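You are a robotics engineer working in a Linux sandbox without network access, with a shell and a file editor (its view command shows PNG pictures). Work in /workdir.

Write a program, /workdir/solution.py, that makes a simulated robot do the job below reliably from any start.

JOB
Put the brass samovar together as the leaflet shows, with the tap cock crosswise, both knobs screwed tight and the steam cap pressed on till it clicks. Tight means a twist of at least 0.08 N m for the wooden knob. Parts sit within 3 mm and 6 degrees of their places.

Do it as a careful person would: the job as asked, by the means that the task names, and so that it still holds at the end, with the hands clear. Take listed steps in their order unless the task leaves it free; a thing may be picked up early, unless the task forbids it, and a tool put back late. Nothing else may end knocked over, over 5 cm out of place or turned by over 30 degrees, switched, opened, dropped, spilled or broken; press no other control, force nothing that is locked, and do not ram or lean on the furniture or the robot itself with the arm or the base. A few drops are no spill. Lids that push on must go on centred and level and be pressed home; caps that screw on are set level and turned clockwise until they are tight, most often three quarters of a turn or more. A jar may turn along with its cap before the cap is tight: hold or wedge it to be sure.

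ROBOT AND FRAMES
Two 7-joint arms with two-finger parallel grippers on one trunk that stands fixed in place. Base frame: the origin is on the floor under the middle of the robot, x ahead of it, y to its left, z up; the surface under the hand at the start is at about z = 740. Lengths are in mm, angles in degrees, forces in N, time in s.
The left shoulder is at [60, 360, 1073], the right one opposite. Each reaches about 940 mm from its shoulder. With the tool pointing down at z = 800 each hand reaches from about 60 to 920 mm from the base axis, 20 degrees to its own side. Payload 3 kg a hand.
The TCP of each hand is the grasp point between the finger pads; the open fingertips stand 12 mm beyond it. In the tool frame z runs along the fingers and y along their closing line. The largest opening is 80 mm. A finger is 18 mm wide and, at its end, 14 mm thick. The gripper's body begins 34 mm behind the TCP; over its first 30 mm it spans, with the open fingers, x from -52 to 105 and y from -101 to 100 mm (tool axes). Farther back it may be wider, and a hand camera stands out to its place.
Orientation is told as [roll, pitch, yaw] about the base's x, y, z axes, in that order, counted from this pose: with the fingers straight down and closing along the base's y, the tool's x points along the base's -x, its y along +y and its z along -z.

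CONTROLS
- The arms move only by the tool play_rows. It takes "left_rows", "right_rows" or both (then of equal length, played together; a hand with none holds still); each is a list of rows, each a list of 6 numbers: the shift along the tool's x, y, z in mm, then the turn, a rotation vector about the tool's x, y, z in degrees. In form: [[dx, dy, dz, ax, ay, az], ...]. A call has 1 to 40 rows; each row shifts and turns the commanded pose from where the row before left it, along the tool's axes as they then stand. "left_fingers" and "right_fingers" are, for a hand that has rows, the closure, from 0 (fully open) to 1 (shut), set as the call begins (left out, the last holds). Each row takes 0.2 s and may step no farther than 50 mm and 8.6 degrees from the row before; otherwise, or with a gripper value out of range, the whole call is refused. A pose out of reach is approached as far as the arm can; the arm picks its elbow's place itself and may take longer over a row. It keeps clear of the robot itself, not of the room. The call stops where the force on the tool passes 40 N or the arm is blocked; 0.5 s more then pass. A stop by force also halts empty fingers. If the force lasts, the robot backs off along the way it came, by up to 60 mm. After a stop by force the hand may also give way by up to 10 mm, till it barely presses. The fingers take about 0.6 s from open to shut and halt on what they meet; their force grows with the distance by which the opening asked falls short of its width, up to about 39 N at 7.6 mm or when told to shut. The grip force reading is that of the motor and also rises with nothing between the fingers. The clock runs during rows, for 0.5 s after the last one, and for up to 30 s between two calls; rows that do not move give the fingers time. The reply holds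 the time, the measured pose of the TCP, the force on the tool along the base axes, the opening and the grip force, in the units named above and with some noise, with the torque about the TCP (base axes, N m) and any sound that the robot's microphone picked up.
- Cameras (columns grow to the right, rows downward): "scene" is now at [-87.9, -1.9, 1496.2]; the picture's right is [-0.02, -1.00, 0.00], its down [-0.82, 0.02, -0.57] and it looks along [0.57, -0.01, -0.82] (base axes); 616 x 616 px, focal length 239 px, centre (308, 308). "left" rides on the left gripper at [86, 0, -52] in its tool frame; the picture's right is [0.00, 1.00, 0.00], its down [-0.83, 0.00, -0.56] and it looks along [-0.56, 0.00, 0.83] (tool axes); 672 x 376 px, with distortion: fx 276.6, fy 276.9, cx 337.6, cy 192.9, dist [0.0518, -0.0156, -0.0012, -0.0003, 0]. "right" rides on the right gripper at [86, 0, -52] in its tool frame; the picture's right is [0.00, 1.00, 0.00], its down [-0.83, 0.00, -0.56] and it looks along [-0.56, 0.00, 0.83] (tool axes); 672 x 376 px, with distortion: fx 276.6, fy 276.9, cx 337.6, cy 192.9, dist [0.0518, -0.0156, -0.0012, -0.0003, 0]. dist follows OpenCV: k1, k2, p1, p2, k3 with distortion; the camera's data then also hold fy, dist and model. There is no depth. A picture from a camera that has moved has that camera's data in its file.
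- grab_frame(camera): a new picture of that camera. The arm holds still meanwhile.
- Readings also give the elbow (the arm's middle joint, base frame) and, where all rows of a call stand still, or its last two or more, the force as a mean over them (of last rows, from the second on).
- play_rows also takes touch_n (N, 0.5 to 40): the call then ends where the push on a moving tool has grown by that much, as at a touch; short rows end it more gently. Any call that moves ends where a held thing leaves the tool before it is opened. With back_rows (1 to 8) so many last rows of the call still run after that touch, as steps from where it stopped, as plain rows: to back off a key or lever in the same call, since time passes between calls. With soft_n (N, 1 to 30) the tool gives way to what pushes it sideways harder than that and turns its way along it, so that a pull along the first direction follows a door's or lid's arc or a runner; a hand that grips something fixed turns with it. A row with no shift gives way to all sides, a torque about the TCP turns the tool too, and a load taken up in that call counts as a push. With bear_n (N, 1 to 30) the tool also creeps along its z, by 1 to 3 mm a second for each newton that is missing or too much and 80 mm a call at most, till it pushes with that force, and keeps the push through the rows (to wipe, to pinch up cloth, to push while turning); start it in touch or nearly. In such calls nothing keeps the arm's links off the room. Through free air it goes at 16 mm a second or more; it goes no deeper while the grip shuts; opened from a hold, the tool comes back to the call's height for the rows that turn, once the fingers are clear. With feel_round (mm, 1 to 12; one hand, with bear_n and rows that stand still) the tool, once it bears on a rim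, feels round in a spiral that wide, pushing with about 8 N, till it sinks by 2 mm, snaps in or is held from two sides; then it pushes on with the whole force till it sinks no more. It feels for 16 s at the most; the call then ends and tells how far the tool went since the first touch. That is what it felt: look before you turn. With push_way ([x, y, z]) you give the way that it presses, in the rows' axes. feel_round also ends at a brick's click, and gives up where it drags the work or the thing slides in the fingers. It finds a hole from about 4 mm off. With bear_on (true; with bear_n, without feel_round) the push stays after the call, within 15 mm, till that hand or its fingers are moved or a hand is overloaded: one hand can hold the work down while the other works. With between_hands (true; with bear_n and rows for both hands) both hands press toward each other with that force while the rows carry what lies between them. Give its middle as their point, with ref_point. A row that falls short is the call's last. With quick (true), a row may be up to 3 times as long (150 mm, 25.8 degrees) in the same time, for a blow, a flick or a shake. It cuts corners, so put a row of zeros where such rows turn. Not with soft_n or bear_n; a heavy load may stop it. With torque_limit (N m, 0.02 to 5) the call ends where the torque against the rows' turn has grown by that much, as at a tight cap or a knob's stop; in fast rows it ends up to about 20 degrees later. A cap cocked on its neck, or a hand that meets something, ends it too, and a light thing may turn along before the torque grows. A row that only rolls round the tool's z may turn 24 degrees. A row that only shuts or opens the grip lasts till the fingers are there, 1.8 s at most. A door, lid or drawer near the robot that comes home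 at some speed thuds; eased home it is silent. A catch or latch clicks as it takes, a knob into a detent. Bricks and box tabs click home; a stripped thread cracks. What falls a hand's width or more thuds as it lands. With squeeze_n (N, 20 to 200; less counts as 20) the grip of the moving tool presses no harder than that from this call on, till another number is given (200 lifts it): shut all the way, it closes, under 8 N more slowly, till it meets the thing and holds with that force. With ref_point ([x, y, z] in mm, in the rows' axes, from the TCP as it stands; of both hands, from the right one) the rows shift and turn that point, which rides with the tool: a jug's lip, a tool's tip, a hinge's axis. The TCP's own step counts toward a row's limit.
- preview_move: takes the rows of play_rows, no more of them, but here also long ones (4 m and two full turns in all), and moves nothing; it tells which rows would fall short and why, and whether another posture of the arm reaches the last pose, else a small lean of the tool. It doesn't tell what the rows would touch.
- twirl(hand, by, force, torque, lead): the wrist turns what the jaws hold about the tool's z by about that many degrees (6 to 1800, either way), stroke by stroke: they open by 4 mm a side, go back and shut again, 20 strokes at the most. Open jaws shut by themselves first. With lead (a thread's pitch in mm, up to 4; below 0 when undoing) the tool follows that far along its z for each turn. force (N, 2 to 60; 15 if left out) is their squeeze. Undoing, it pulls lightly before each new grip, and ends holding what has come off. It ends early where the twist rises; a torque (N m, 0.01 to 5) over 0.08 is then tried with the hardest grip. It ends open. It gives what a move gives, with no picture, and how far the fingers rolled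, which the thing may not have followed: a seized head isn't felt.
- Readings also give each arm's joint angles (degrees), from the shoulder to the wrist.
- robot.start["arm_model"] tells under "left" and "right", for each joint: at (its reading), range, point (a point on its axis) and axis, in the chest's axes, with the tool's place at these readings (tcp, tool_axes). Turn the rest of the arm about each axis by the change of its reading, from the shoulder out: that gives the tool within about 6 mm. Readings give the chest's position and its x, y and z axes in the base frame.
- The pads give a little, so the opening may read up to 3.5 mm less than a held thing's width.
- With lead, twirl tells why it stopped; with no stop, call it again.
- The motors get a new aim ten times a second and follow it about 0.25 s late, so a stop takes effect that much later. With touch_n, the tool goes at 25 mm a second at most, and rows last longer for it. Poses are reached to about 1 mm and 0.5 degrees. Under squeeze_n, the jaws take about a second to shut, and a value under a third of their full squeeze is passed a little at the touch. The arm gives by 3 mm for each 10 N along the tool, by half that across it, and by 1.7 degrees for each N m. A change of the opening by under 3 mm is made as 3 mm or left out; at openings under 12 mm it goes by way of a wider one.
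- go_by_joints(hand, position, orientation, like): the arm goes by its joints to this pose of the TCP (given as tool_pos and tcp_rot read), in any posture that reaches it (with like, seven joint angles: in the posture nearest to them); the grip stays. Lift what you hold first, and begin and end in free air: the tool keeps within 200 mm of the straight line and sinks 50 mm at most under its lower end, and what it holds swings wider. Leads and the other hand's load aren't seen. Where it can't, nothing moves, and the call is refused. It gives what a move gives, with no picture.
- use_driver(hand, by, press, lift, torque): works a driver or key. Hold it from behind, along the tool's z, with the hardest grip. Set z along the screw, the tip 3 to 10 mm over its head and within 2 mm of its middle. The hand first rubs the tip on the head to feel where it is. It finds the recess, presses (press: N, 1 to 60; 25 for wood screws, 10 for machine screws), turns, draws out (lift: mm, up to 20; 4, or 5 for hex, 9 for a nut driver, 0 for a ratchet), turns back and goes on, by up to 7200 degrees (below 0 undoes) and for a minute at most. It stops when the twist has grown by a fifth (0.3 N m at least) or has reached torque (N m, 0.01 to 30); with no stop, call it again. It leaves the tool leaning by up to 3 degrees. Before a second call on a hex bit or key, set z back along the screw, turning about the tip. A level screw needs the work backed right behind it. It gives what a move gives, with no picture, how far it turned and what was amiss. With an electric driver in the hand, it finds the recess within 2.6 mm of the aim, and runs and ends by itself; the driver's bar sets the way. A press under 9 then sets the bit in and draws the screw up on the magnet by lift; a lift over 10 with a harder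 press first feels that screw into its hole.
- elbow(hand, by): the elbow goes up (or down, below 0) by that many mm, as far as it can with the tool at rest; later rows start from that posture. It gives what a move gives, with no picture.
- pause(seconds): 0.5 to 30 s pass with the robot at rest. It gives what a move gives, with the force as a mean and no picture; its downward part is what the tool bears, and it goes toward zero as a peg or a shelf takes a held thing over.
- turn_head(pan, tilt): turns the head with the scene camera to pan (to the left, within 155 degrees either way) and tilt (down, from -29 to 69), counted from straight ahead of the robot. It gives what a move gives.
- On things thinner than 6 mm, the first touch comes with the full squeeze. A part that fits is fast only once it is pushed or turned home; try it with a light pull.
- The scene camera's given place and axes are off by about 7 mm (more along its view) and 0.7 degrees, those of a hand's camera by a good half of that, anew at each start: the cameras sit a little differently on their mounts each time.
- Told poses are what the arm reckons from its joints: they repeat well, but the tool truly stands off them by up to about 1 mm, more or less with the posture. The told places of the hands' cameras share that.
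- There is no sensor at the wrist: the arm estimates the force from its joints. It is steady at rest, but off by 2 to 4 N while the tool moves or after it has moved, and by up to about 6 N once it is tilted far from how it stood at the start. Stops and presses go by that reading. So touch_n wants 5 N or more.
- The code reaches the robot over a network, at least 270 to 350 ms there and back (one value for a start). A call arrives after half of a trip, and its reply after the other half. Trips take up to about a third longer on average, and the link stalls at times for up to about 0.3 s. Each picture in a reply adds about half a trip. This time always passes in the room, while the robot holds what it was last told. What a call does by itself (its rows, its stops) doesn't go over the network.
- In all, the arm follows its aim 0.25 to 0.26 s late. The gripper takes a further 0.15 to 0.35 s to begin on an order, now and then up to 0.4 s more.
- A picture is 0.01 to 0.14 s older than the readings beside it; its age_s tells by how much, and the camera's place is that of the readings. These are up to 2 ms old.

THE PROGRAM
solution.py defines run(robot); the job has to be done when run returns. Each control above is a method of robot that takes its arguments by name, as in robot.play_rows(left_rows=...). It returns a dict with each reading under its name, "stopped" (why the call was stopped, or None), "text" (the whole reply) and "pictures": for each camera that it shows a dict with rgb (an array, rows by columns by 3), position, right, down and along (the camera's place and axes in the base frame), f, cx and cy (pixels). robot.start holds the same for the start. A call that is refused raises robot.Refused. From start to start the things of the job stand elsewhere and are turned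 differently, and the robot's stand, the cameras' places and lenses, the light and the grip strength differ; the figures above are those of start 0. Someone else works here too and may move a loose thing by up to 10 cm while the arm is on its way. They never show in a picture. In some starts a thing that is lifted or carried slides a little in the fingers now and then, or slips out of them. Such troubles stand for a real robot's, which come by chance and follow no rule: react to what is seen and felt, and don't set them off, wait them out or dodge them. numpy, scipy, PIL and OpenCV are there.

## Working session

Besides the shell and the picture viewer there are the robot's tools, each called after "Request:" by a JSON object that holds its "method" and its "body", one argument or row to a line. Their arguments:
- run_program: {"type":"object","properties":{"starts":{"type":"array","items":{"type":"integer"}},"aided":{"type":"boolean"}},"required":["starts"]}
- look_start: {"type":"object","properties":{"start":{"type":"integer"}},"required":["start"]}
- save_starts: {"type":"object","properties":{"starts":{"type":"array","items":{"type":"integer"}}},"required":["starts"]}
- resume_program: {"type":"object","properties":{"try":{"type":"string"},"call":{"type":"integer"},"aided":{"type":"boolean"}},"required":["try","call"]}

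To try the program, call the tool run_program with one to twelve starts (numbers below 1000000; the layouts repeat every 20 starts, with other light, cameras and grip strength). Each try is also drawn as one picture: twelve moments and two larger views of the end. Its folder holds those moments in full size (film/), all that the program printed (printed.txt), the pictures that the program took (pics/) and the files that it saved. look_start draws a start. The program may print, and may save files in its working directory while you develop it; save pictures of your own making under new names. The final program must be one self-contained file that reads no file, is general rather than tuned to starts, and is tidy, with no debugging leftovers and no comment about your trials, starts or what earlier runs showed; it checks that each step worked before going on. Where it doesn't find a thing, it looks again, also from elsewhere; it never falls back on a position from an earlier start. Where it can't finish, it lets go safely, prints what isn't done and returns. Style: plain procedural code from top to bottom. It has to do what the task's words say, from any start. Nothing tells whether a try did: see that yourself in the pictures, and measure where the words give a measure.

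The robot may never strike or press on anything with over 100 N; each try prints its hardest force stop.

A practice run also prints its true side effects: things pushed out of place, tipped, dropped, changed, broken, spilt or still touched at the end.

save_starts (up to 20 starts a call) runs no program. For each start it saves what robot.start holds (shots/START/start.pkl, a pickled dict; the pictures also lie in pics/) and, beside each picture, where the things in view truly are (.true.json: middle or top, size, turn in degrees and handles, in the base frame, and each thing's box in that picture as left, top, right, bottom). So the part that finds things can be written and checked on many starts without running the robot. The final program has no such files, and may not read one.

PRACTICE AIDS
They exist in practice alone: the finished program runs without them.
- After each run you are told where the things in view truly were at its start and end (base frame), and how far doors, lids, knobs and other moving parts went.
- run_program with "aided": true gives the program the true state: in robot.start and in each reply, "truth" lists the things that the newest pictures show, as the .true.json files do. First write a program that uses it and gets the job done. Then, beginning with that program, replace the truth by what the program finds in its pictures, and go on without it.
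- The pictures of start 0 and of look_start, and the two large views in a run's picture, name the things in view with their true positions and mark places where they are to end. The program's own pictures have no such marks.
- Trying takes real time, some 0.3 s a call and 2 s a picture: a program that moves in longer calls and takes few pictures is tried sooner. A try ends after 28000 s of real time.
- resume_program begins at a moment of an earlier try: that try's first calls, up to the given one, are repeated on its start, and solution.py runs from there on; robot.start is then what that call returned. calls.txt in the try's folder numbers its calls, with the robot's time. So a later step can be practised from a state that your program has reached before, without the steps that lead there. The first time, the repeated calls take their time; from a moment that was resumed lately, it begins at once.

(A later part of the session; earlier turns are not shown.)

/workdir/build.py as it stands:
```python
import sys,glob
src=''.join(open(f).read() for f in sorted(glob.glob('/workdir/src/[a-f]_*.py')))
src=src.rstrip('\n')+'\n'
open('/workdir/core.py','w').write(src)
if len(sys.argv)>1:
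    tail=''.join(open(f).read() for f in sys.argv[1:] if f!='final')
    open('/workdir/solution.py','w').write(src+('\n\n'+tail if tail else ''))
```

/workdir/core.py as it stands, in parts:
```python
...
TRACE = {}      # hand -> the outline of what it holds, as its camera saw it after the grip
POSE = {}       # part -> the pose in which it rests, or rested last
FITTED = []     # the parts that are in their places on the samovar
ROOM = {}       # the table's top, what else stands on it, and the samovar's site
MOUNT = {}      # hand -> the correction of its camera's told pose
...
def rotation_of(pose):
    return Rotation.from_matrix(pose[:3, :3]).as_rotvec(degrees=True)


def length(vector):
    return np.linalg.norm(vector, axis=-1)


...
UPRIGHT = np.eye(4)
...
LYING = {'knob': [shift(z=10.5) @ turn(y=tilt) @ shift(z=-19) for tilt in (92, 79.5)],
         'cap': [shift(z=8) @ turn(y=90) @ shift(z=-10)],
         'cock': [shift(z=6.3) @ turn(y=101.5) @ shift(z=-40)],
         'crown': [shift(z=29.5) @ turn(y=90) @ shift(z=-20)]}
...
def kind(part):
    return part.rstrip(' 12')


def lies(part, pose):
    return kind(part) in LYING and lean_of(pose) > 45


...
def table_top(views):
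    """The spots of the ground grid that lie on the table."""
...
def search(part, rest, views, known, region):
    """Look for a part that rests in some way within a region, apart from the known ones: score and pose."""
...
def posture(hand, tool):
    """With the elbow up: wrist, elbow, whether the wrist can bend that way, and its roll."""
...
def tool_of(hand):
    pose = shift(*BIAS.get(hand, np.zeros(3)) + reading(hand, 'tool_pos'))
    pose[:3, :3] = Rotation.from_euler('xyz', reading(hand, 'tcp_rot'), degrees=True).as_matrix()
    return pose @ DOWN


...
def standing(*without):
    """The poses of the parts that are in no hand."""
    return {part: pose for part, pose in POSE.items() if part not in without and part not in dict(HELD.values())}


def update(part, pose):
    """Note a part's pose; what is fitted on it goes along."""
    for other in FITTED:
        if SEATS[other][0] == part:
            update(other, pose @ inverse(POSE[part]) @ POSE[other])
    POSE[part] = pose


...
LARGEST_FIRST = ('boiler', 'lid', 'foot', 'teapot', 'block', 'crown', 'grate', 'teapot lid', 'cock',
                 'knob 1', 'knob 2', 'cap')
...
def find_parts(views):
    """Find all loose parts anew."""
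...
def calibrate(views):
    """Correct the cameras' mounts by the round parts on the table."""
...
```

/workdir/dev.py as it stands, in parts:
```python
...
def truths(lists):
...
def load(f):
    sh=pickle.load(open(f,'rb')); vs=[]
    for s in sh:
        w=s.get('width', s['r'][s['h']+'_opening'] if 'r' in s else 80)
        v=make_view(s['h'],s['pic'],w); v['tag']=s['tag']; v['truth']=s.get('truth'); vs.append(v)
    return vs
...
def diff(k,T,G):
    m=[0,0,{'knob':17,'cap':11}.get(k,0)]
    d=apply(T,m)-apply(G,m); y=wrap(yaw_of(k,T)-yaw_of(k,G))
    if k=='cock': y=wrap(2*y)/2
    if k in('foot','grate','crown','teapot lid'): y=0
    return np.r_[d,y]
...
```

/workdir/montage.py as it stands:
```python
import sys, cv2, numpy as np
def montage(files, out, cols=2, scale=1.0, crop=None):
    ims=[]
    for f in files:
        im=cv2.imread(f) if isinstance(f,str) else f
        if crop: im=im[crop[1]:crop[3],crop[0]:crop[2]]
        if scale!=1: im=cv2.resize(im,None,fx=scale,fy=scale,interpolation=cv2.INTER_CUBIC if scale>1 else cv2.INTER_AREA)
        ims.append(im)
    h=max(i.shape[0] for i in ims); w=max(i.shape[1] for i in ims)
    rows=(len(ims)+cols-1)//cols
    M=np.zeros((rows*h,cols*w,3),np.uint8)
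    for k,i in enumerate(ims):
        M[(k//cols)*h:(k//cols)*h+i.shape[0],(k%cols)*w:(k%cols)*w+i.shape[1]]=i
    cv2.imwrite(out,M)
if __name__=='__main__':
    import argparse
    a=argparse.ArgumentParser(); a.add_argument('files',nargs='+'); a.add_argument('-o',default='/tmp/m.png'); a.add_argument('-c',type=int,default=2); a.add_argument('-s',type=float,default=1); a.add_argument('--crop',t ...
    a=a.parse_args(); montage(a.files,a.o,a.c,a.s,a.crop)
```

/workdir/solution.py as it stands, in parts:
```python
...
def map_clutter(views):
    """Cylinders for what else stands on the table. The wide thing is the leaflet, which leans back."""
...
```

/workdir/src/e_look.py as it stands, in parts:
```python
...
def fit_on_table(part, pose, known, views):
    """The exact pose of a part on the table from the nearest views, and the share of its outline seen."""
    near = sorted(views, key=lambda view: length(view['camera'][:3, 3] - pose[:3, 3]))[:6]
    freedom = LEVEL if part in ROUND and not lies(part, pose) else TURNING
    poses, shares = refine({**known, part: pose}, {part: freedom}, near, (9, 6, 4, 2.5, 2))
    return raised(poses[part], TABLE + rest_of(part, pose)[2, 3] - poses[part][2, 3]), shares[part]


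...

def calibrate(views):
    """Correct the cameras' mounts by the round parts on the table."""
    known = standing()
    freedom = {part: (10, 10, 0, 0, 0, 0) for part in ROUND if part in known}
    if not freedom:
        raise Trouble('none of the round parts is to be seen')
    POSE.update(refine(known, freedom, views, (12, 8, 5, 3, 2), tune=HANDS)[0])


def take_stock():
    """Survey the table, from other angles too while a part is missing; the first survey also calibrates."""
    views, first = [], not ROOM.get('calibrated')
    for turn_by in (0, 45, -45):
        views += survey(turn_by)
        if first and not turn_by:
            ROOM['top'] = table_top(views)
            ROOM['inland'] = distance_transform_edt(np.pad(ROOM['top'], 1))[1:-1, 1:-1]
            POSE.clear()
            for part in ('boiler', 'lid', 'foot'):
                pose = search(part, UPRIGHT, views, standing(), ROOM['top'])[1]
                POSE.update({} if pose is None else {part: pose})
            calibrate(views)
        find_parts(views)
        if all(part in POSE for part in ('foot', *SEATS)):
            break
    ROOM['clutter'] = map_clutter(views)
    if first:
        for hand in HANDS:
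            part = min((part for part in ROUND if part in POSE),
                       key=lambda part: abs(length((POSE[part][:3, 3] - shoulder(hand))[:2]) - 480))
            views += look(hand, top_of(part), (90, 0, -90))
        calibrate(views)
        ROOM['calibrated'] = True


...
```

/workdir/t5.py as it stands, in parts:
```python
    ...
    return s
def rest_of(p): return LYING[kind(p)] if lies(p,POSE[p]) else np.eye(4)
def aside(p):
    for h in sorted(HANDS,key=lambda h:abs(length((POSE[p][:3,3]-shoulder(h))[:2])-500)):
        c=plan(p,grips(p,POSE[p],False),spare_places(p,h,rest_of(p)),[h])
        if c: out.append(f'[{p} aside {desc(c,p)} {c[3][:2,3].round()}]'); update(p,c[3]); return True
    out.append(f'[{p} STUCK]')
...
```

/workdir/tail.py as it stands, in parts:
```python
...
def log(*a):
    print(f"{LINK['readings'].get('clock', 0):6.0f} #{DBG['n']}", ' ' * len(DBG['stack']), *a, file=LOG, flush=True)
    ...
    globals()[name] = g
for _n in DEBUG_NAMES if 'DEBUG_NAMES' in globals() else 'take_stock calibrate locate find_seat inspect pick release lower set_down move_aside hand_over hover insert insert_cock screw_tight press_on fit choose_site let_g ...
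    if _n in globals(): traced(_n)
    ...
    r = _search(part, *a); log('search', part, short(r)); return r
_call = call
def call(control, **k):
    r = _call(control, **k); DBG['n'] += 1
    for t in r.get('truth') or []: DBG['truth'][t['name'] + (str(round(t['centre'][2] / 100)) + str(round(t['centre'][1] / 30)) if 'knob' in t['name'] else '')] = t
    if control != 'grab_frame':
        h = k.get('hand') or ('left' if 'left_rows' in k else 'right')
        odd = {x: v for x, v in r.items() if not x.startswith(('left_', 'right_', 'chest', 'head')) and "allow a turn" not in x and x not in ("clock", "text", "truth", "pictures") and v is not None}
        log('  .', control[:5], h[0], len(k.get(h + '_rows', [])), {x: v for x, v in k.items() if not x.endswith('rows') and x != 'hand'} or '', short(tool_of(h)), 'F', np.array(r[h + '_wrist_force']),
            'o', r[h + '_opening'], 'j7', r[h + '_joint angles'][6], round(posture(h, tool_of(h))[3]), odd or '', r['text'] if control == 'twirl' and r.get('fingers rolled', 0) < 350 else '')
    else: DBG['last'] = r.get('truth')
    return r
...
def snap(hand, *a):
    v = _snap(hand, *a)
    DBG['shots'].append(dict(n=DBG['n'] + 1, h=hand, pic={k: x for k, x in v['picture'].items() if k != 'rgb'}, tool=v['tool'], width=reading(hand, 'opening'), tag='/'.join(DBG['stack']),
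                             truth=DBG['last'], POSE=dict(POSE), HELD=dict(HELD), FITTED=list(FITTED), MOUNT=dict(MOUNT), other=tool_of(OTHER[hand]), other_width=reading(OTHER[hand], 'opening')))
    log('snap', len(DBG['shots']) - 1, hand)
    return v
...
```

```bash
cd /workdir && python3 - <<'E'
s=open('tail.py').read()
s=s.replace("'take_stock calibrate locate find_seat inspect pick release lower set_down move_aside hand_over hover insert insert_cock screw_tight press_on fit choose_site let_go fit_on_table turn_lid meeting'",
"'take_stock calibrate locate find_seat sits_right pick release lower set_down move_aside hand_over hover insert insert_cock screw_tight press_on fit choose_site let_go identify turn_lid meeting check_hold untwist square_up measure_offer prepare_site'")
s=s.replace("'j7', r[h + '_joint angles'][6], round(posture(h, tool_of(h))[3]),","'j', [round(r[h + '_joint angles'][i]) for i in (0, 2, 6)], round(posture(h, tool_of(h))[3]),")
s=s.replace("_call = call\n","""_slippage = slippage
def slippage(view, *a):
    r = _slippage(view, *a); log('slippage', len(a[0]), r[0][:3, 3].round(2), rotation_of(r[0]).round(1), f'{r[1]:.2f}'); return r
_call = call
""")
s=s.replace("MOUNT=dict(MOUNT),","MOUNT=dict(MOUNT), TRACE=dict(TRACE),")
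open('tail.py','w').write(s)
s=open('t5.py').read()
s=s.replace("def rest_of(p): return LYING[kind(p)] if lies(p,POSE[p]) else np.eye(4)\n","")
s=s.replace("rest_of(p))","rest_of(p,POSE[p]))")
open('t5.py','w').write(s)
E
python3 build.py tail.py && time python3 t5.py 100 112
```

```text
100 6s site [580.   0.] tap 180 1.5s asides ['crown', 'knob 1', 'cap'] H ['[660. 280. 907.]', '[660. 274. 908.]'] tight ['cock l t25 r-142 g6>r102 g12', 'knob 2 l t2 r33 g4']
101 6s site [640.   0.] tap 180 1.8s asides ['lid', 'knob 2', 'knob 1'] H ['[ 540. -280.  877.]', '[ 540. -286.  878.]'] tight []
102 4s site [580.   0.] tap 180 0.8s asides ['teapot lid', 'knob 1', 'cap'] H ['[ 660. -280.  907.]', '[ 660. -274.  908.]'] tight []
103 6s site [620.  40.] tap 180 1.9s asides ['cock', 'knob 1'] H ['[ 540. -240.  877.]', '[ 540. -246.  878.]'] tight ['[knob 1 aside l t0 r19 g5>r21 g39 [551. 456.]]']
104 5s site [640.   0.] tap 180 1.6s asides ['crown', 'knob 1', 'knob 2'] H ['[ 540. -280.  847.]', '[540. 286. 818.]'] tight []
105 5s site [591. -18.] tap 180 1.8s asides ['knob 2'] H ['[420. 200. 817.]', '[540. 286. 878.]'] tight []
106 6s site [640.   0.] tap 180 1.9s asides ['lid', 'teapot lid', 'knob 1', 'cock'] H ['[ 540. -280.  817.]', '[ 540. -286.  818.]'] tight []
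107 5s site [640.   0.] tap 180 1.9s asides ['knob 1', 'knob 2'] H ['[540. 280. 817.]', '[540. 286. 818.]'] tight ['[knob 2 aside r t0 r-64 g4>r73 g27 [ 491. -244.]]']
108 5s site [580.   0.] tap 180 1.2s asides ['lid', 'crown', 'knob 2', 'knob 1'] H ['[ 660. -280.  907.]', '[660. 274. 908.]'] tight []
109 5s site [620. -20.] tap 180 1.1s asides ['crown', 'knob 1', 'cap'] H ['[620. 280. 937.]', '[620. 286. 878.]'] tight []
110 5s site [620.  20.] tap 180 1.5s asides ['lid', 'cock', 'knob 1', 'knob 2'] H ['[ 540. -280.  847.]', '[ 540. -286.  848.]'] tight []
111 7s site [600.  20.] tap 180 1.5s asides ['grate', 'cock', 'knob 2', 'knob 1'] H ['[ 700. -240.  907.]', '[ 620. -234.  968.]'] tight []
real	1m6.535s
user	1m6.203s
sys	0m0.490s
```

```bash
cd /workdir && cat > t11.py <<'E'
# offline check of the first survey
from dev import *
import core
for s in range(int(sys.argv[1]),int(sys.argv[2])):
    vs=load(f'runs/012_start{s}/shots.pkl'); MOUNT.clear(); POSE.clear(); FITTED.clear(); sv=vs[:8]
    G=truths(v['truth'] for v in vs); t=time.time()
    ROOM['top']=table_top(sv); ROOM['clutter']=np.zeros((0,4))
    for part in ('boiler','lid','foot'):
        pose=search(part,UPRIGHT,sv,standing(),ROOM['top'])[1]; POSE.update({} if pose is None else {part:pose})
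    calibrate(sv)
    sh={}
    _id=core.identify
    def idf(part,*a):
        r=_id(part,*a); sh[part]=r[1]; return r
    core.identify=idf
    find_parts(sv); core.identify=_id
    out=[]
    for p in LARGEST_FIRST:
        if p not in POSE: out.append(f'{p} MISSING {sh[p]:.2f}'); continue
        if p=='block': out.append(f'block {sh[p]:.2f}'); continue
        g=G[p] if kind(p)!='knob' else min((G['knob 1'],G['knob 2']),key=lambda g:length(g[:3,3]-POSE[p][:3,3]))
        d=diff(kind(p),POSE[p],g)
        if p=='lid': d[3]=0
        bad=length(d[:2])>4 or abs(d[3])>12 or lies(p,POSE[p])!=lies(p,g)
        out.append(f'{p} {sh[p]:.2f}'+(f' BAD {d.round()} {lies(p,POSE[p])}' if bad else ''))
    print(s,f'{time.time()-t:.0f}s','|'.join(out),flush=True)
E
time python3 t11.py 100 112
```

```text
100 11s boiler 0.68 BAD [-5.  2.  0. -1.] False|lid 0.72 BAD [-4.  0.  0.  0.] False|foot 0.93|teapot 0.82 BAD [-5.  1.  0.  0.] False|block 0.63|crown 0.88|grate 0.93|teapot lid 0.80 BAD [-5.  1.  0.  0.] False|cock 0.84|knob 1 0.86 BAD [-5.  0. -0.  0.] True|knob 2 0.88 BAD [-5.  1. -0.  0.] True|cap 0.73 BAD [-4.  1.  0.  3.] True
101 12s boiler 0.70|lid 0.67|foot 0.94|teapot 0.77|block 0.72|crown 0.86|grate 0.95|teapot lid 0.86|cock 0.87|knob 1 0.90|knob 2 0.90|cap 0.76
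102 10s boiler 0.67|lid 0.72 BAD [ 1. -4.  0.  0.] False|foot 0.95|teapot 0.77 BAD [ 2. -4.  0. -1.] False|block 0.71|crown 0.70 BAD [ 2. -4.  0.  0.] False|grate 0.93 BAD [ 2. -4.  0.  0.] False|teapot lid 0.82|cock 0.82|knob 1 0.84 BAD [ 1. -4. -0. -1.] True|knob 2 0.84|cap 0.78 BAD [ 2. -4.  0. -1.] True
103 11s boiler 0.66|lid 0.68|foot 0.94|teapot 0.88|block 0.70|crown 0.88|grate 0.94|teapot lid 0.82|cock 0.81|knob 1 0.86|knob 2 0.88|cap 0.77
104 11s boiler 0.67 BAD [-5. -0.  0.  0.] False|lid 0.75|foot 0.95|teapot 0.82|block 0.67|crown 0.87|grate 0.95|teapot lid 0.79|cock 0.81|knob 1 0.88|knob 2 0.87|cap 0.88
105 9s boiler 0.69 BAD [ 4.  1.  0. -0.] False|lid 0.90 BAD [5. 0. 0. 0.] False|foot 0.95 BAD [4. 0. 0. 0.] False|teapot 0.85 BAD [ 4.  1.  0. -0.] False|block 0.74|crown 0.89 BAD [4. 0. 0. 0.] False|grate 0.94 BAD [4. 0. 0. 0.] False|teapot lid 0.83 BAD [4. 1. 0. 0.] False|cock 0.87 BAD [5. 1. 0. 1.] False|knob 1 0.90|knob 2 0.87 BAD [ 5.  0. -1. -5.] True|cap 0.83 BAD [ 5.  0.  0. -1.] True
106 9s boiler 0.69|lid 0.75|foot 0.95|teapot 0.84 BAD [-2. -4.  0. -1.] False|block 0.71|crown 0.85 BAD [-3. -3.  0.  0.] False|grate 0.93 BAD [-2. -3.  0.  0.] False|teapot lid 0.83 BAD [-3. -3.  0.  0.] False|cock 0.74 BAD [-3. -3.  0. -0.] False|knob 1 0.92 BAD [-3. -4. -0. -0.] True|knob 2 0.89 BAD [-3. -3. -0. -1.] True|cap 0.76
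107 9s boiler 0.65|lid 0.71|foot 0.94|teapot 0.83|block 0.68|crown 0.83|grate 0.85|teapot lid 0.83|cock 0.78|knob 1 0.91|knob 2 0.84|cap 0.85
108 12s boiler 0.74|lid 0.72|foot 0.97|teapot 0.77|block 0.67|crown 0.89|grate 0.88|teapot lid 0.76|cock 0.87|knob 1 0.90|knob 2 0.87|cap 0.81
109 12s boiler 0.66|lid 0.72|foot 0.96|teapot 0.70|block 0.73|crown 0.92|grate 0.94|teapot lid 0.81|cock 0.78|knob 1 0.94|knob 2 0.86 BAD [-4.  1. -0. -0.] True|cap 0.83
110 10s boiler 0.64|lid 0.68|foot 0.95|teapot 0.83|block 0.59|crown 0.87|grate 0.92|teapot lid 0.76|cock 0.77|knob 1 0.88|knob 2 0.85|cap 0.80
111 11s boiler 0.69|lid 0.68|foot 0.95|teapot 0.86|block 0.59|crown 0.90|grate 0.92|teapot lid 0.85|cock 0.82|knob 1 0.86|knob 2 0.89|cap 0.81
real	2m10.022s
user	2m9.802s
sys	0m0.400s
```

```bash
cd /workdir && python3 - <<'E'
s=open('src/e_look.py').read()
s=s.replace("""    ROOM['clutter'] = map_clutter(views)
    if first:
""","""    ROOM['clutter'] = map_clutter(views)
    if first:
""")
s=s.replace("""        calibrate(views)
        ROOM['calibrated'] = True
""","""        calibrate(views)
        POSE.update({part: fit_on_table(part, pose, standing(), views)[0] for part, pose in POSE.items()})
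        ROOM['calibrated'] = True
""")
open('src/e_look.py','w').write(s)
E
python3 build.py tail.py && python3 -c "import ast;ast.parse(open('solution.py').read())"
```

```text
(no output)
```

Request:
{"method": "run_program", "body": {
  "starts": [112,113,114,115,116,117,118,119,120,121,122,123],
  "aided": true
}}

```text
start 112: the program ran to its end; ended at 658 s after 303 calls; force stops 0; side effects: none; picture: runs/016_start112/film.png
truly, at the start (base frame, mm): samovar foot middle [736.0, -18.0, 771.0], turned -104.0 degrees; fire grate middle [557.0, 188.0, 753.0], turned 4.0 degrees; samovar boiler middle [876.0, 272.0, 824.0], turned 54.0 degrees; tap cock middle [494.0, 279.0, 769.0], turned -22.0 degrees; samovar lid middle [701.0, -229.0, 754.0], turned -174.0 degrees; samovar crown middle [495.0, -273.0, 760.0], turned -134.0 degrees; small teapot middle [510.0, -457.0, 776.0], turned 156.0 degrees; small teapot lid middle [699.0, -381.0, 755.0], turned 29.0 degrees; wooden knob middle [826.0, -170.0, 751.0], turned -46.0 degrees; wooden knob middle [528.0, -354.0, 751.0], turned 151.0 degrees; steam cap middle [642.0, 327.0, 748.0], turned -148.0 degrees
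truly, at the end (base frame, mm): samovar foot middle [600.0, -20.0, 771.0], turned -134.0 degrees; samovar boiler middle [560.0, -18.0, 878.0], turned -90.0 degrees; tap cock middle [478.0, -18.0, 855.0], turned -88.0 degrees; samovar lid middle [600.0, -18.0, 927.0], turned -91.0 degrees; samovar crown middle [495.0, -273.0, 760.0], turned -134.0 degrees; small teapot middle [510.0, -457.0, 776.0], turned 156.0 degrees; small teapot lid middle [699.0, -381.0, 755.0], turned 29.0 degrees; wooden knob middle [826.0, -170.0, 751.0], turned -46.0 degrees; wooden knob middle [528.0, -354.0, 751.0], turned 151.0 degrees; steam cap middle [642.0, 327.0, 748.0], turned -148.0 degrees
the knob 1 cannot be taken where it is
the knob 1 cannot be taken where it is
the knob 1 cannot be taken where it is
the knob 1 cannot be taken where it is
the knob 1 cannot be taken where it is
the knob 1 cannot be taken where it is
the knob 1 cannot be taken where it is
the knob 1 cannot be taken where it is
not fitted: knob 1, knob 2, cap, crown, teapot, teapot lid
END 4 658.1 real 664

start 113: the program ran to its end; ended at 688 s after 303 calls; force stops 0; side effects: none; picture: runs/016_start113/film.png
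truly, at the start (base frame, mm): samovar foot middle [740.0, 236.0, 771.0], turned 172.0 degrees; fire grate middle [361.0, 363.0, 753.0], turned -170.0 degrees; samovar boiler middle [628.0, 561.0, 824.0], turned 126.0 degrees; tap cock middle [382.0, 213.0, 769.0], turned 45.0 degrees; samovar lid middle [588.0, -2.0, 754.0], turned 117.0 degrees; samovar crown middle [461.0, 167.0, 760.0], turned -167.0 degrees; small teapot middle [470.0, -183.0, 776.0], turned -161.0 degrees; small teapot lid middle [670.0, -250.0, 755.0], turned 168.0 degrees; wooden knob middle [395.0, -11.0, 751.0], turned -103.0 degrees; wooden knob middle [598.0, -257.0, 751.0], turned 57.0 degrees; steam cap middle [554.0, 178.0, 748.0], turned 46.0 degrees; leaflet middle [857.0, -200.0, 873.0], turned -80.0 degrees
truly, at the end (base frame, mm): samovar foot middle [621.0, 20.0, 771.0], turned 171.0 degrees; samovar boiler middle [582.0, 20.0, 878.0], turned -89.0 degrees; samovar lid middle [481.0, -380.0, 754.0], turned 90.0 degrees; samovar crown middle [461.0, 167.0, 760.0], turned -167.0 degrees; small teapot middle [470.0, -183.0, 776.0], turned -161.0 degrees; small teapot lid middle [670.0, -250.0, 755.0], turned 168.0 degrees; wooden knob middle [664.0, -379.0, 751.0], turned -8.0 degrees; wooden knob middle [598.0, -257.0, 751.0], turned 57.0 degrees; steam cap middle [517.0, 324.0, 748.0], turned 153.0 degrees
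the left hand was stopped on its way (stopped in row 7 (left hand): the held thing left the tool; the commanded pose is now the measured one)
the cock is not on the boiler
not to be found: cock, teapot
not fitted: cock, lid, knob 1, knob 2, cap, crown, teapot, teapot lid
END 2 687.8 real 717

start 114: the program ran to its end; ended at 1386 s after 545 calls; force stops 2, the hardest at 64 N; side effects: none; picture: runs/016_start114/film.png
truly, at the start (base frame, mm): samovar foot middle [702.0, 154.0, 771.0], turned -170.0 degrees; fire grate middle [502.0, 241.0, 753.0], turned 59.0 degrees; samovar boiler middle [777.0, 441.0, 824.0], turned 124.0 degrees; tap cock middle [495.0, 520.0, 769.0], turned 166.0 degrees; samovar lid middle [674.0, -86.0, 754.0], turned 100.0 degrees; samovar crown middle [482.0, 72.0, 760.0], turned 98.0 degrees; small teapot middle [484.0, -273.0, 776.0], turned -73.0 degrees; small teapot lid middle [619.0, -296.0, 755.0], turned -161.0 degrees; wooden knob middle [537.0, -60.0, 751.0], turned 80.0 degrees; wooden knob middle [425.0, 234.0, 751.0], turned 36.0 degrees; steam cap middle [570.0, 396.0, 748.0], turned -160.0 degrees; leaflet middle [950.0, -166.0, 873.0], turned -96.0 degrees
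truly, at the end (base frame, mm): samovar foot middle [620.0, -40.0, 771.0], turned 161.0 degrees; samovar boiler middle [581.0, -40.0, 878.0], turned -90.0 degrees; tap cock middle [499.0, -41.0, 855.0], turned -84.0 degrees; samovar lid middle [621.0, -40.0, 927.0], turned -92.0 degrees; samovar crown middle [482.0, 72.0, 760.0], turned 98.0 degrees; small teapot middle [484.0, -273.0, 776.0], turned -73.0 degrees; small teapot lid middle [705.0, -297.0, 755.0], turned -158.0 degrees; wooden knob middle [606.0, -423.0, 758.0], turned -105.0 degrees; wooden knob middle [618.0, -98.0, 942.0], turned 71.0 degrees; steam cap middle [570.0, 396.0, 748.0], turned -160.0 degrees
the knob 1 met something above its place
the left hand was stopped on its way (stopped in row 8 (left hand): the held thing left the tool; the commanded pose is now the measured one)
there is no way to take the knob 2
the right hand did not get the knob 2
the right hand did not get the knob 2
the right hand did not get the knob 2
the right hand did not get the knob 2
the knob 2 is not where it was
not fitted: knob 2, cap, crown, teapot, teapot lid
END 5 1386.2 real 1392

start 115: the program ran to its end; ended at 1636 s after 569 calls; force stops 1, the hardest at 40 N; side effects: none; picture: runs/016_start115/film.png
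truly, at the start (base frame, mm): samovar foot middle [552.0, -43.0, 771.0], turned 127.0 degrees; fire grate middle [453.0, 206.0, 753.0], turned 179.0 degrees; samovar boiler middle [630.0, 195.0, 824.0], turned -94.0 degrees; tap cock middle [490.0, 415.0, 769.0], turned -119.0 degrees; samovar lid middle [667.0, -296.0, 754.0], turned -174.0 degrees; samovar crown middle [454.0, -253.0, 760.0], turned -41.0 degrees; small teapot middle [491.0, -407.0, 776.0], turned -20.0 degrees; small teapot lid middle [700.0, -79.0, 755.0], turned 60.0 degrees; wooden knob middle [422.0, -150.0, 751.0], turned -160.0 degrees; wooden knob middle [385.0, -43.0, 751.0], turned -109.0 degrees; steam cap middle [397.0, 123.0, 748.0], turned 138.0 degrees
truly, at the end (base frame, mm): samovar foot middle [620.0, -21.0, 771.0], turned 160.0 degrees; samovar boiler middle [580.0, -23.0, 878.0], turned -87.0 degrees; tap cock middle [498.0, -28.0, 855.0], turned -87.0 degrees; samovar lid middle [619.0, -21.0, 927.0], turned -91.0 degrees; samovar crown middle [620.0, -21.0, 962.0], turned -41.0 degrees; small teapot middle [620.0, -17.0, 1008.0], turned -84.0 degrees; small teapot lid middle [620.0, -21.0, 1052.0], turned 52.0 degrees; wooden knob middle [620.0, 37.0, 942.0], turned 90.0 degrees; wooden knob middle [618.0, -79.0, 942.0], turned 58.0 degrees
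the foot is not where it was
the right hand did not get the teapot lid
END 10 1636.0 real 1830

start 116: the program ran to its end; ended at 885 s after 403 calls; force stops 0; side effects: none; picture: runs/016_start116/film.png
truly, at the start (base frame, mm): samovar foot middle [712.0, 80.0, 771.0], turned 71.0 degrees; fire grate middle [552.0, 7.0, 753.0], turned -6.0 degrees; samovar boiler middle [770.0, 323.0, 824.0], turned 91.0 degrees; tap cock middle [416.0, 434.0, 769.0], turned 43.0 degrees; samovar lid middle [708.0, -126.0, 754.0], turned -4.0 degrees; samovar crown middle [478.0, -113.0, 760.0], turned -94.0 degrees; small teapot middle [532.0, -364.0, 776.0], turned 146.0 degrees; small teapot lid middle [707.0, -377.0, 755.0], turned -81.0 degrees; wooden knob middle [418.0, 77.0, 751.0], turned -64.0 degrees; wooden knob middle [423.0, -206.0, 751.0], turned -152.0 degrees; steam cap middle [570.0, -157.0, 748.0], turned 55.0 degrees
truly, at the end (base frame, mm): samovar foot middle [600.0, 20.0, 771.0], turned 41.0 degrees; samovar boiler middle [560.0, 20.0, 878.0], turned -89.0 degrees; tap cock middle [477.0, 18.0, 855.0], turned 91.0 degrees; samovar lid middle [600.0, 21.0, 927.0], turned -88.0 degrees; samovar crown middle [478.0, -113.0, 760.0], turned -94.0 degrees; small teapot middle [532.0, -364.0, 776.0], turned 146.0 degrees; small teapot lid middle [707.0, -377.0, 755.0], turned -81.0 degrees; wooden knob middle [649.0, -7.0, 935.0], turned 23.0 degrees; wooden knob middle [423.0, -206.0, 751.0], turned -152.0 degrees; steam cap middle [644.0, -282.0, 748.0], turned 3.0 degrees
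the knob 1 does not get tight
not to be found: cap
not fitted: knob 1, knob 2, cap, crown, teapot, teapot lid
END 4 884.4 real 918

start 117: the program ran to its end; ended at 1418 s after 464 calls; force stops 0; side effects: none; picture: runs/016_start117/film.png
truly, at the start (base frame, mm): samovar foot middle [784.0, 10.0, 771.0], turned 166.0 degrees; fire grate middle [505.0, -99.0, 753.0], turned -124.0 degrees; samovar boiler middle [737.0, 249.0, 824.0], turned 7.0 degrees; tap cock middle [548.0, 176.0, 769.0], turned 168.0 degrees; samovar lid middle [765.0, -191.0, 754.0], turned -103.0 degrees; samovar crown middle [612.0, -504.0, 760.0], turned 172.0 degrees; small teapot middle [781.0, -483.0, 776.0], turned -17.0 degrees; small teapot lid middle [538.0, -323.0, 755.0], turned 74.0 degrees; wooden knob middle [575.0, -217.0, 751.0], turned -115.0 degrees; wooden knob middle [502.0, -245.0, 751.0], turned -137.0 degrees; steam cap middle [537.0, 232.0, 748.0], turned 153.0 degrees; leaflet middle [978.0, -346.0, 873.0], turned -89.0 degrees
truly, at the end (base frame, mm): samovar foot middle [641.0, 0.0, 771.0], turned 136.0 degrees; samovar boiler middle [601.0, 0.0, 878.0], turned -91.0 degrees; tap cock middle [520.0, 1.0, 855.0], turned 91.0 degrees; samovar lid middle [640.0, -1.0, 927.0], turned -93.0 degrees; samovar crown middle [641.0, -1.0, 962.0], turned 171.0 degrees; small teapot middle [641.0, 3.0, 1008.0], turned -91.0 degrees; small teapot lid middle [641.0, -1.0, 1052.0], turned 42.0 degrees; wooden knob middle [643.0, 57.0, 942.0], turned -104.0 degrees; wooden knob middle [637.0, -59.0, 942.0], turned 74.0 degrees; steam cap middle [696.0, -4.0, 936.0], turned -3.0 degrees
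END 10 1418.0 real 1683

start 118: the program ran to its end; ended at 1466 s after 499 calls; force stops 0; side effects: none; picture: runs/016_start118/film.png
truly, at the start (base frame, mm): samovar foot middle [562.0, 55.0, 771.0], turned 84.0 degrees; fire grate middle [708.0, 72.0, 753.0], turned 3.0 degrees; samovar boiler middle [704.0, 372.0, 824.0], turned 14.0 degrees; tap cock middle [716.0, 174.0, 769.0], turned 5.0 degrees; samovar lid middle [730.0, -130.0, 754.0], turned 92.0 degrees; samovar crown middle [540.0, -136.0, 760.0], turned 103.0 degrees; small teapot middle [541.0, -332.0, 776.0], turned 7.0 degrees; small teapot lid middle [732.0, -332.0, 755.0], turned -65.0 degrees; wooden knob middle [434.0, -56.0, 751.0], turned 65.0 degrees; wooden knob middle [614.0, -53.0, 751.0], turned 176.0 degrees; steam cap middle [800.0, 43.0, 748.0], turned -33.0 degrees; leaflet middle [963.0, -109.0, 873.0], turned -88.0 degrees
truly, at the end (base frame, mm): samovar foot middle [581.0, -1.0, 771.0], turned 53.0 degrees; samovar boiler middle [541.0, -3.0, 878.0], turned -88.0 degrees; tap cock middle [459.0, -5.0, 855.0], turned 93.0 degrees; samovar lid middle [581.0, 0.0, 927.0], turned -91.0 degrees; samovar crown middle [581.0, 0.0, 962.0], turned 90.0 degrees; small teapot middle [581.0, 3.0, 1008.0], turned -88.0 degrees; small teapot lid middle [581.0, -1.0, 1052.0], turned -94.0 degrees; wooden knob middle [582.0, 58.0, 942.0], turned 61.0 degrees; wooden knob middle [579.0, -58.0, 942.0], turned -108.0 degrees; steam cap middle [637.0, -1.0, 936.0], turned -26.0 degrees
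END 10 1465.4 real 1717

start 119: the program ran to its end; ended at 1612 s after 580 calls; force stops 1, the hardest at 40 N; side effects: none; picture: runs/016_start119/film.png
truly, at the start (base frame, mm): samovar foot middle [630.0, 94.0, 771.0], turned -10.0 degrees; fire grate middle [404.0, 221.0, 753.0], turned -23.0 degrees; samovar boiler middle [784.0, 344.0, 824.0], turned 98.0 degrees; tap cock middle [486.0, 502.0, 769.0], turned -119.0 degrees; samovar lid middle [666.0, -154.0, 754.0], turned 177.0 degrees; samovar crown middle [517.0, -36.0, 760.0], turned 99.0 degrees; small teapot middle [436.0, -232.0, 776.0], turned 119.0 degrees; small teapot lid middle [586.0, -321.0, 755.0], turned 127.0 degrees; wooden knob middle [541.0, -138.0, 751.0], turned -123.0 degrees; wooden knob middle [482.0, 70.0, 751.0], turned 175.0 degrees; steam cap middle [437.0, 46.0, 748.0], turned -4.0 degrees; leaflet middle [878.0, -135.0, 873.0], turned -91.0 degrees
truly, at the end (base frame, mm): samovar foot middle [582.0, 0.0, 771.0], turned -40.0 degrees; samovar boiler middle [543.0, -1.0, 878.0], turned -90.0 degrees; tap cock middle [461.0, -1.0, 855.0], turned -89.0 degrees; samovar lid middle [583.0, 0.0, 927.0], turned -90.0 degrees; samovar crown middle [640.0, -420.0, 760.0], turned 100.0 degrees; small teapot middle [454.0, -270.0, 776.0], turned 118.0 degrees; small teapot lid middle [586.0, -321.0, 755.0], turned 127.0 degrees; wooden knob middle [582.0, 58.0, 942.0], turned -106.0 degrees; wooden knob middle [583.0, -58.0, 942.0], turned 94.0 degrees
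there is nothing under the lid
the cap does not sit right
not to be found: cap
not fitted: cap, crown, teapot, teapot lid
END 6 1612.3 real 1824

start 120: the program ran to its end; ended at 1274 s after 425 calls; force stops 0; side effects: none; picture: runs/016_start120/film.png
truly, at the start (base frame, mm): samovar foot middle [729.0, 130.0, 771.0], turned -100.0 degrees; fire grate middle [490.0, 236.0, 753.0], turned 172.0 degrees; samovar boiler middle [723.0, 479.0, 824.0], turned -147.0 degrees; tap cock middle [450.0, 130.0, 769.0], turned -25.0 degrees; samovar lid middle [683.0, -153.0, 754.0], turned -3.0 degrees; samovar crown middle [539.0, 109.0, 760.0], turned 60.0 degrees; small teapot middle [555.0, -382.0, 776.0], turned 58.0 degrees; small teapot lid middle [685.0, -398.0, 755.0], turned -121.0 degrees; wooden knob middle [619.0, 240.0, 751.0], turned 30.0 degrees; wooden knob middle [748.0, 16.0, 751.0], turned 44.0 degrees; steam cap middle [407.0, 392.0, 748.0], turned 132.0 degrees
truly, at the end (base frame, mm): samovar foot middle [579.0, 0.0, 771.0], turned -130.0 degrees; samovar boiler middle [538.0, -1.0, 878.0], turned -89.0 degrees; tap cock middle [456.0, -2.0, 855.0], turned 91.0 degrees; samovar lid middle [577.0, -1.0, 927.0], turned -96.0 degrees; samovar crown middle [541.0, 340.0, 760.0], turned 60.0 degrees; small teapot middle [555.0, -382.0, 776.0], turned 58.0 degrees; small teapot lid middle [685.0, -398.0, 755.0], turned -121.0 degrees; wooden knob middle [584.0, 57.0, 942.0], turned 74.0 degrees; wooden knob middle [571.0, -59.0, 942.0], turned -128.0 degrees; steam cap middle [563.0, 258.0, 748.0], turned 3.0 degrees
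the knob 2 does not sit right
not to be found: cap
not fitted: knob 2, cap, crown, teapot, teapot lid
END 5 1274.0 real 1511

start 121: the program ran to its end; ended at 1756 s after 639 calls; force stops 0; side effects: none; picture: runs/016_start121/film.png
truly, at the start (base frame, mm): samovar foot middle [683.0, 186.0, 771.0], turned -78.0 degrees; fire grate middle [409.0, 247.0, 753.0], turned -98.0 degrees; samovar boiler middle [595.0, 399.0, 824.0], turned 0.0 degrees; tap cock middle [560.0, 208.0, 769.0], turned -22.0 degrees; samovar lid middle [639.0, -92.0, 754.0], turned -28.0 degrees; samovar crown middle [405.0, -229.0, 760.0], turned 45.0 degrees; small teapot middle [543.0, -286.0, 776.0], turned -76.0 degrees; small teapot lid middle [474.0, -94.0, 755.0], turned 53.0 degrees; wooden knob middle [552.0, 119.0, 751.0], turned 126.0 degrees; wooden knob middle [474.0, 110.0, 751.0], turned 162.0 degrees; steam cap middle [442.0, 422.0, 748.0], turned -25.0 degrees
truly, at the end (base frame, mm): samovar foot middle [641.0, 0.0, 771.0], turned -79.0 degrees; samovar boiler middle [600.0, -1.0, 878.0], turned -88.0 degrees; tap cock middle [519.0, -3.0, 855.0], turned 92.0 degrees; samovar lid middle [641.0, 0.0, 927.0], turned -93.0 degrees; samovar crown middle [405.0, -229.0, 760.0], turned 45.0 degrees; small teapot middle [543.0, -286.0, 776.0], turned -76.0 degrees; small teapot lid middle [474.0, -94.0, 755.0], turned 53.0 degrees; wooden knob middle [644.0, 58.0, 942.0], turned 98.0 degrees; wooden knob middle [637.0, -58.0, 942.0], turned -74.0 degrees
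the grate did not come up with the left hand (stopped in row 4 (left hand): the held thing left the tool; the commanded pose is now the measured one)
the cap did not come up with the left hand (stopped in row 4 (left hand): the held thing left the tool; the commanded pose is now the measured one)
there is nothing under the cap
the cap does not sit right
not to be found: cap
not fitted: cap, crown, teapot, teapot lid
END 6 1756.1 real 1964

start 122: the program ran to its end; ended at 1511 s after 512 calls; force stops 1, the hardest at 40 N; side effects: none; picture: runs/016_start122/film.png
truly, at the start (base frame, mm): samovar foot middle [812.0, 178.0, 771.0], turned 163.0 degrees; fire grate middle [606.0, 233.0, 753.0], turned -91.0 degrees; samovar boiler middle [841.0, 454.0, 824.0], turned 160.0 degrees; tap cock middle [654.0, 534.0, 769.0], turned 170.0 degrees; samovar lid middle [757.0, -45.0, 754.0], turned 98.0 degrees; samovar crown middle [862.0, -238.0, 760.0], turned 1.0 degrees; small teapot middle [657.0, -255.0, 776.0], turned -172.0 degrees; small teapot lid middle [560.0, 0.0, 755.0], turned 152.0 degrees; wooden knob middle [566.0, 417.0, 751.0], turned 59.0 degrees; wooden knob middle [531.0, -158.0, 751.0], turned 102.0 degrees; steam cap middle [641.0, -35.0, 748.0], turned 86.0 degrees
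truly, at the end (base frame, mm): samovar foot middle [579.0, 0.0, 771.0], turned 163.0 degrees; samovar boiler middle [540.0, -3.0, 878.0], turned -85.0 degrees; tap cock middle [458.0, -9.0, 855.0], turned -85.0 degrees; samovar lid middle [579.0, 1.0, 927.0], turned -92.0 degrees; samovar crown middle [579.0, 1.0, 962.0], turned 21.0 degrees; small teapot middle [578.0, 4.0, 1008.0], turned -86.0 degrees; small teapot lid middle [579.0, 1.0, 1052.0], turned 126.0 degrees; wooden knob middle [581.0, 59.0, 942.0], turned 80.0 degrees; wooden knob middle [577.0, -57.0, 942.0], turned -122.0 degrees; steam cap middle [635.0, -1.0, 936.0], turned -26.0 degrees
the teapot lid has been moved
END 10 1510.8 real 1728

start 123: the program ran to its end; ended at 1231 s after 391 calls; force stops 0; side effects: none; picture: runs/016_start123/film.png
truly, at the start (base frame, mm): samovar foot middle [595.0, 9.0, 771.0], turned 89.0 degrees; fire grate middle [429.0, 269.0, 753.0], turned 4.0 degrees; samovar boiler middle [651.0, 261.0, 824.0], turned 164.0 degrees; tap cock middle [488.0, -38.0, 769.0], turned -90.0 degrees; samovar lid middle [634.0, -207.0, 754.0], turned -66.0 degrees; samovar crown middle [388.0, -36.0, 760.0], turned 161.0 degrees; small teapot middle [585.0, -429.0, 776.0], turned -12.0 degrees; small teapot lid middle [421.0, -464.0, 755.0], turned 11.0 degrees; wooden knob middle [389.0, -221.0, 751.0], turned 48.0 degrees; wooden knob middle [726.0, -9.0, 751.0], turned -108.0 degrees; steam cap middle [442.0, -192.0, 748.0], turned -129.0 degrees; leaflet middle [877.0, -168.0, 873.0], turned -88.0 degrees
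truly, at the end (base frame, mm): samovar foot middle [620.0, 41.0, 771.0], turned 89.0 degrees; samovar boiler middle [581.0, 42.0, 878.0], turned -92.0 degrees; tap cock middle [499.0, 46.0, 855.0], turned 83.0 degrees; samovar lid middle [620.0, 41.0, 927.0], turned -98.0 degrees; samovar crown middle [388.0, -36.0, 760.0], turned 161.0 degrees; small teapot middle [585.0, -429.0, 776.0], turned -12.0 degrees; small teapot lid middle [421.0, -464.0, 755.0], turned 11.0 degrees; wooden knob middle [628.0, 98.0, 942.0], turned -78.0 degrees; wooden knob middle [611.0, -16.0, 942.0], turned 81.0 degrees; steam cap middle [442.0, -192.0, 748.0], turned -129.0 degrees
the knob 2 does not sit right
not to be found: cap
not fitted: knob 2, cap, crown, teapot, teapot lid
END 5 1230.7 real 1447
```

```bash
cd /workdir
ls runs/016_start112 runs/016_start112/pics | head -20; for s in 112 113 114 115 116 117 118 119 120 121 122 123; do echo "== $s"; grep -n "TROUBLE" runs/016_start$s/log.txt | awk '{$2="";print}' | uniq -f2 | head -8 | cut -c1-170; done
```

```text
runs/016_start112:
calls.txt
film
film.png
log.txt
meta.pkl
pics
printed.txt
room.pkl
solution.py

runs/016_start112/pics:
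000_left.json
000_left.png
000_right.json
000_right.png
000_scene.json
000_scene.png
004_left.json
004_left.png
== 112
399:  #167 !TROUBLE the knob 1 cannot be taken where it is
== 113
436:  #163 !TROUBLE the left hand was stopped on its way (stopped in row 7 (left hand): the held thing left the tool; the commanded pose is now the measured one)
642:  #245 !TROUBLE the cock is not on the boiler
== 114
193:  #66 !TROUBLE the knob 1 met something above its place
598:  #238 !TROUBLE the left hand was stopped on its way (stopped in row 8 (left hand): the held thing left the tool; the commanded pose is now the measured one)
912:  #367 !TROUBLE there is no way to take the knob 2
998:  #403 !TROUBLE the right hand did not get the knob 2
1339:  #542 !TROUBLE the knob 2 is not where it was
== 115
288:  #112 !TROUBLE the foot is not where it was
1166:  #516 !TROUBLE the right hand did not get the teapot lid
== 116
972:  #345 !TROUBLE the knob 1 does not get tight
== 117
== 118
== 119
626:  #278 !TROUBLE there is nothing under the lid
1167:  #522 !TROUBLE the cap does not sit right
== 120
824:  #365 !TROUBLE the knob 2 does not sit right
== 121
307:  #119 !TROUBLE the grate did not come up with the left hand (stopped in row 4 (left hand): the held thing left the tool; the commanded pose is now the measured one)
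943:  #404 !TROUBLE the cap did not come up with the left hand (stopped in row 4 (left hand): the held thing left the tool; the commanded pose is now the measured one)
1159:  #514 !TROUBLE there is nothing under the cap
1304:  #581 !TROUBLE the cap does not sit right
== 122
137:  #41 !TROUBLE the teapot lid has been moved
== 123
729:  #333 !TROUBLE the knob 2 does not sit right
```

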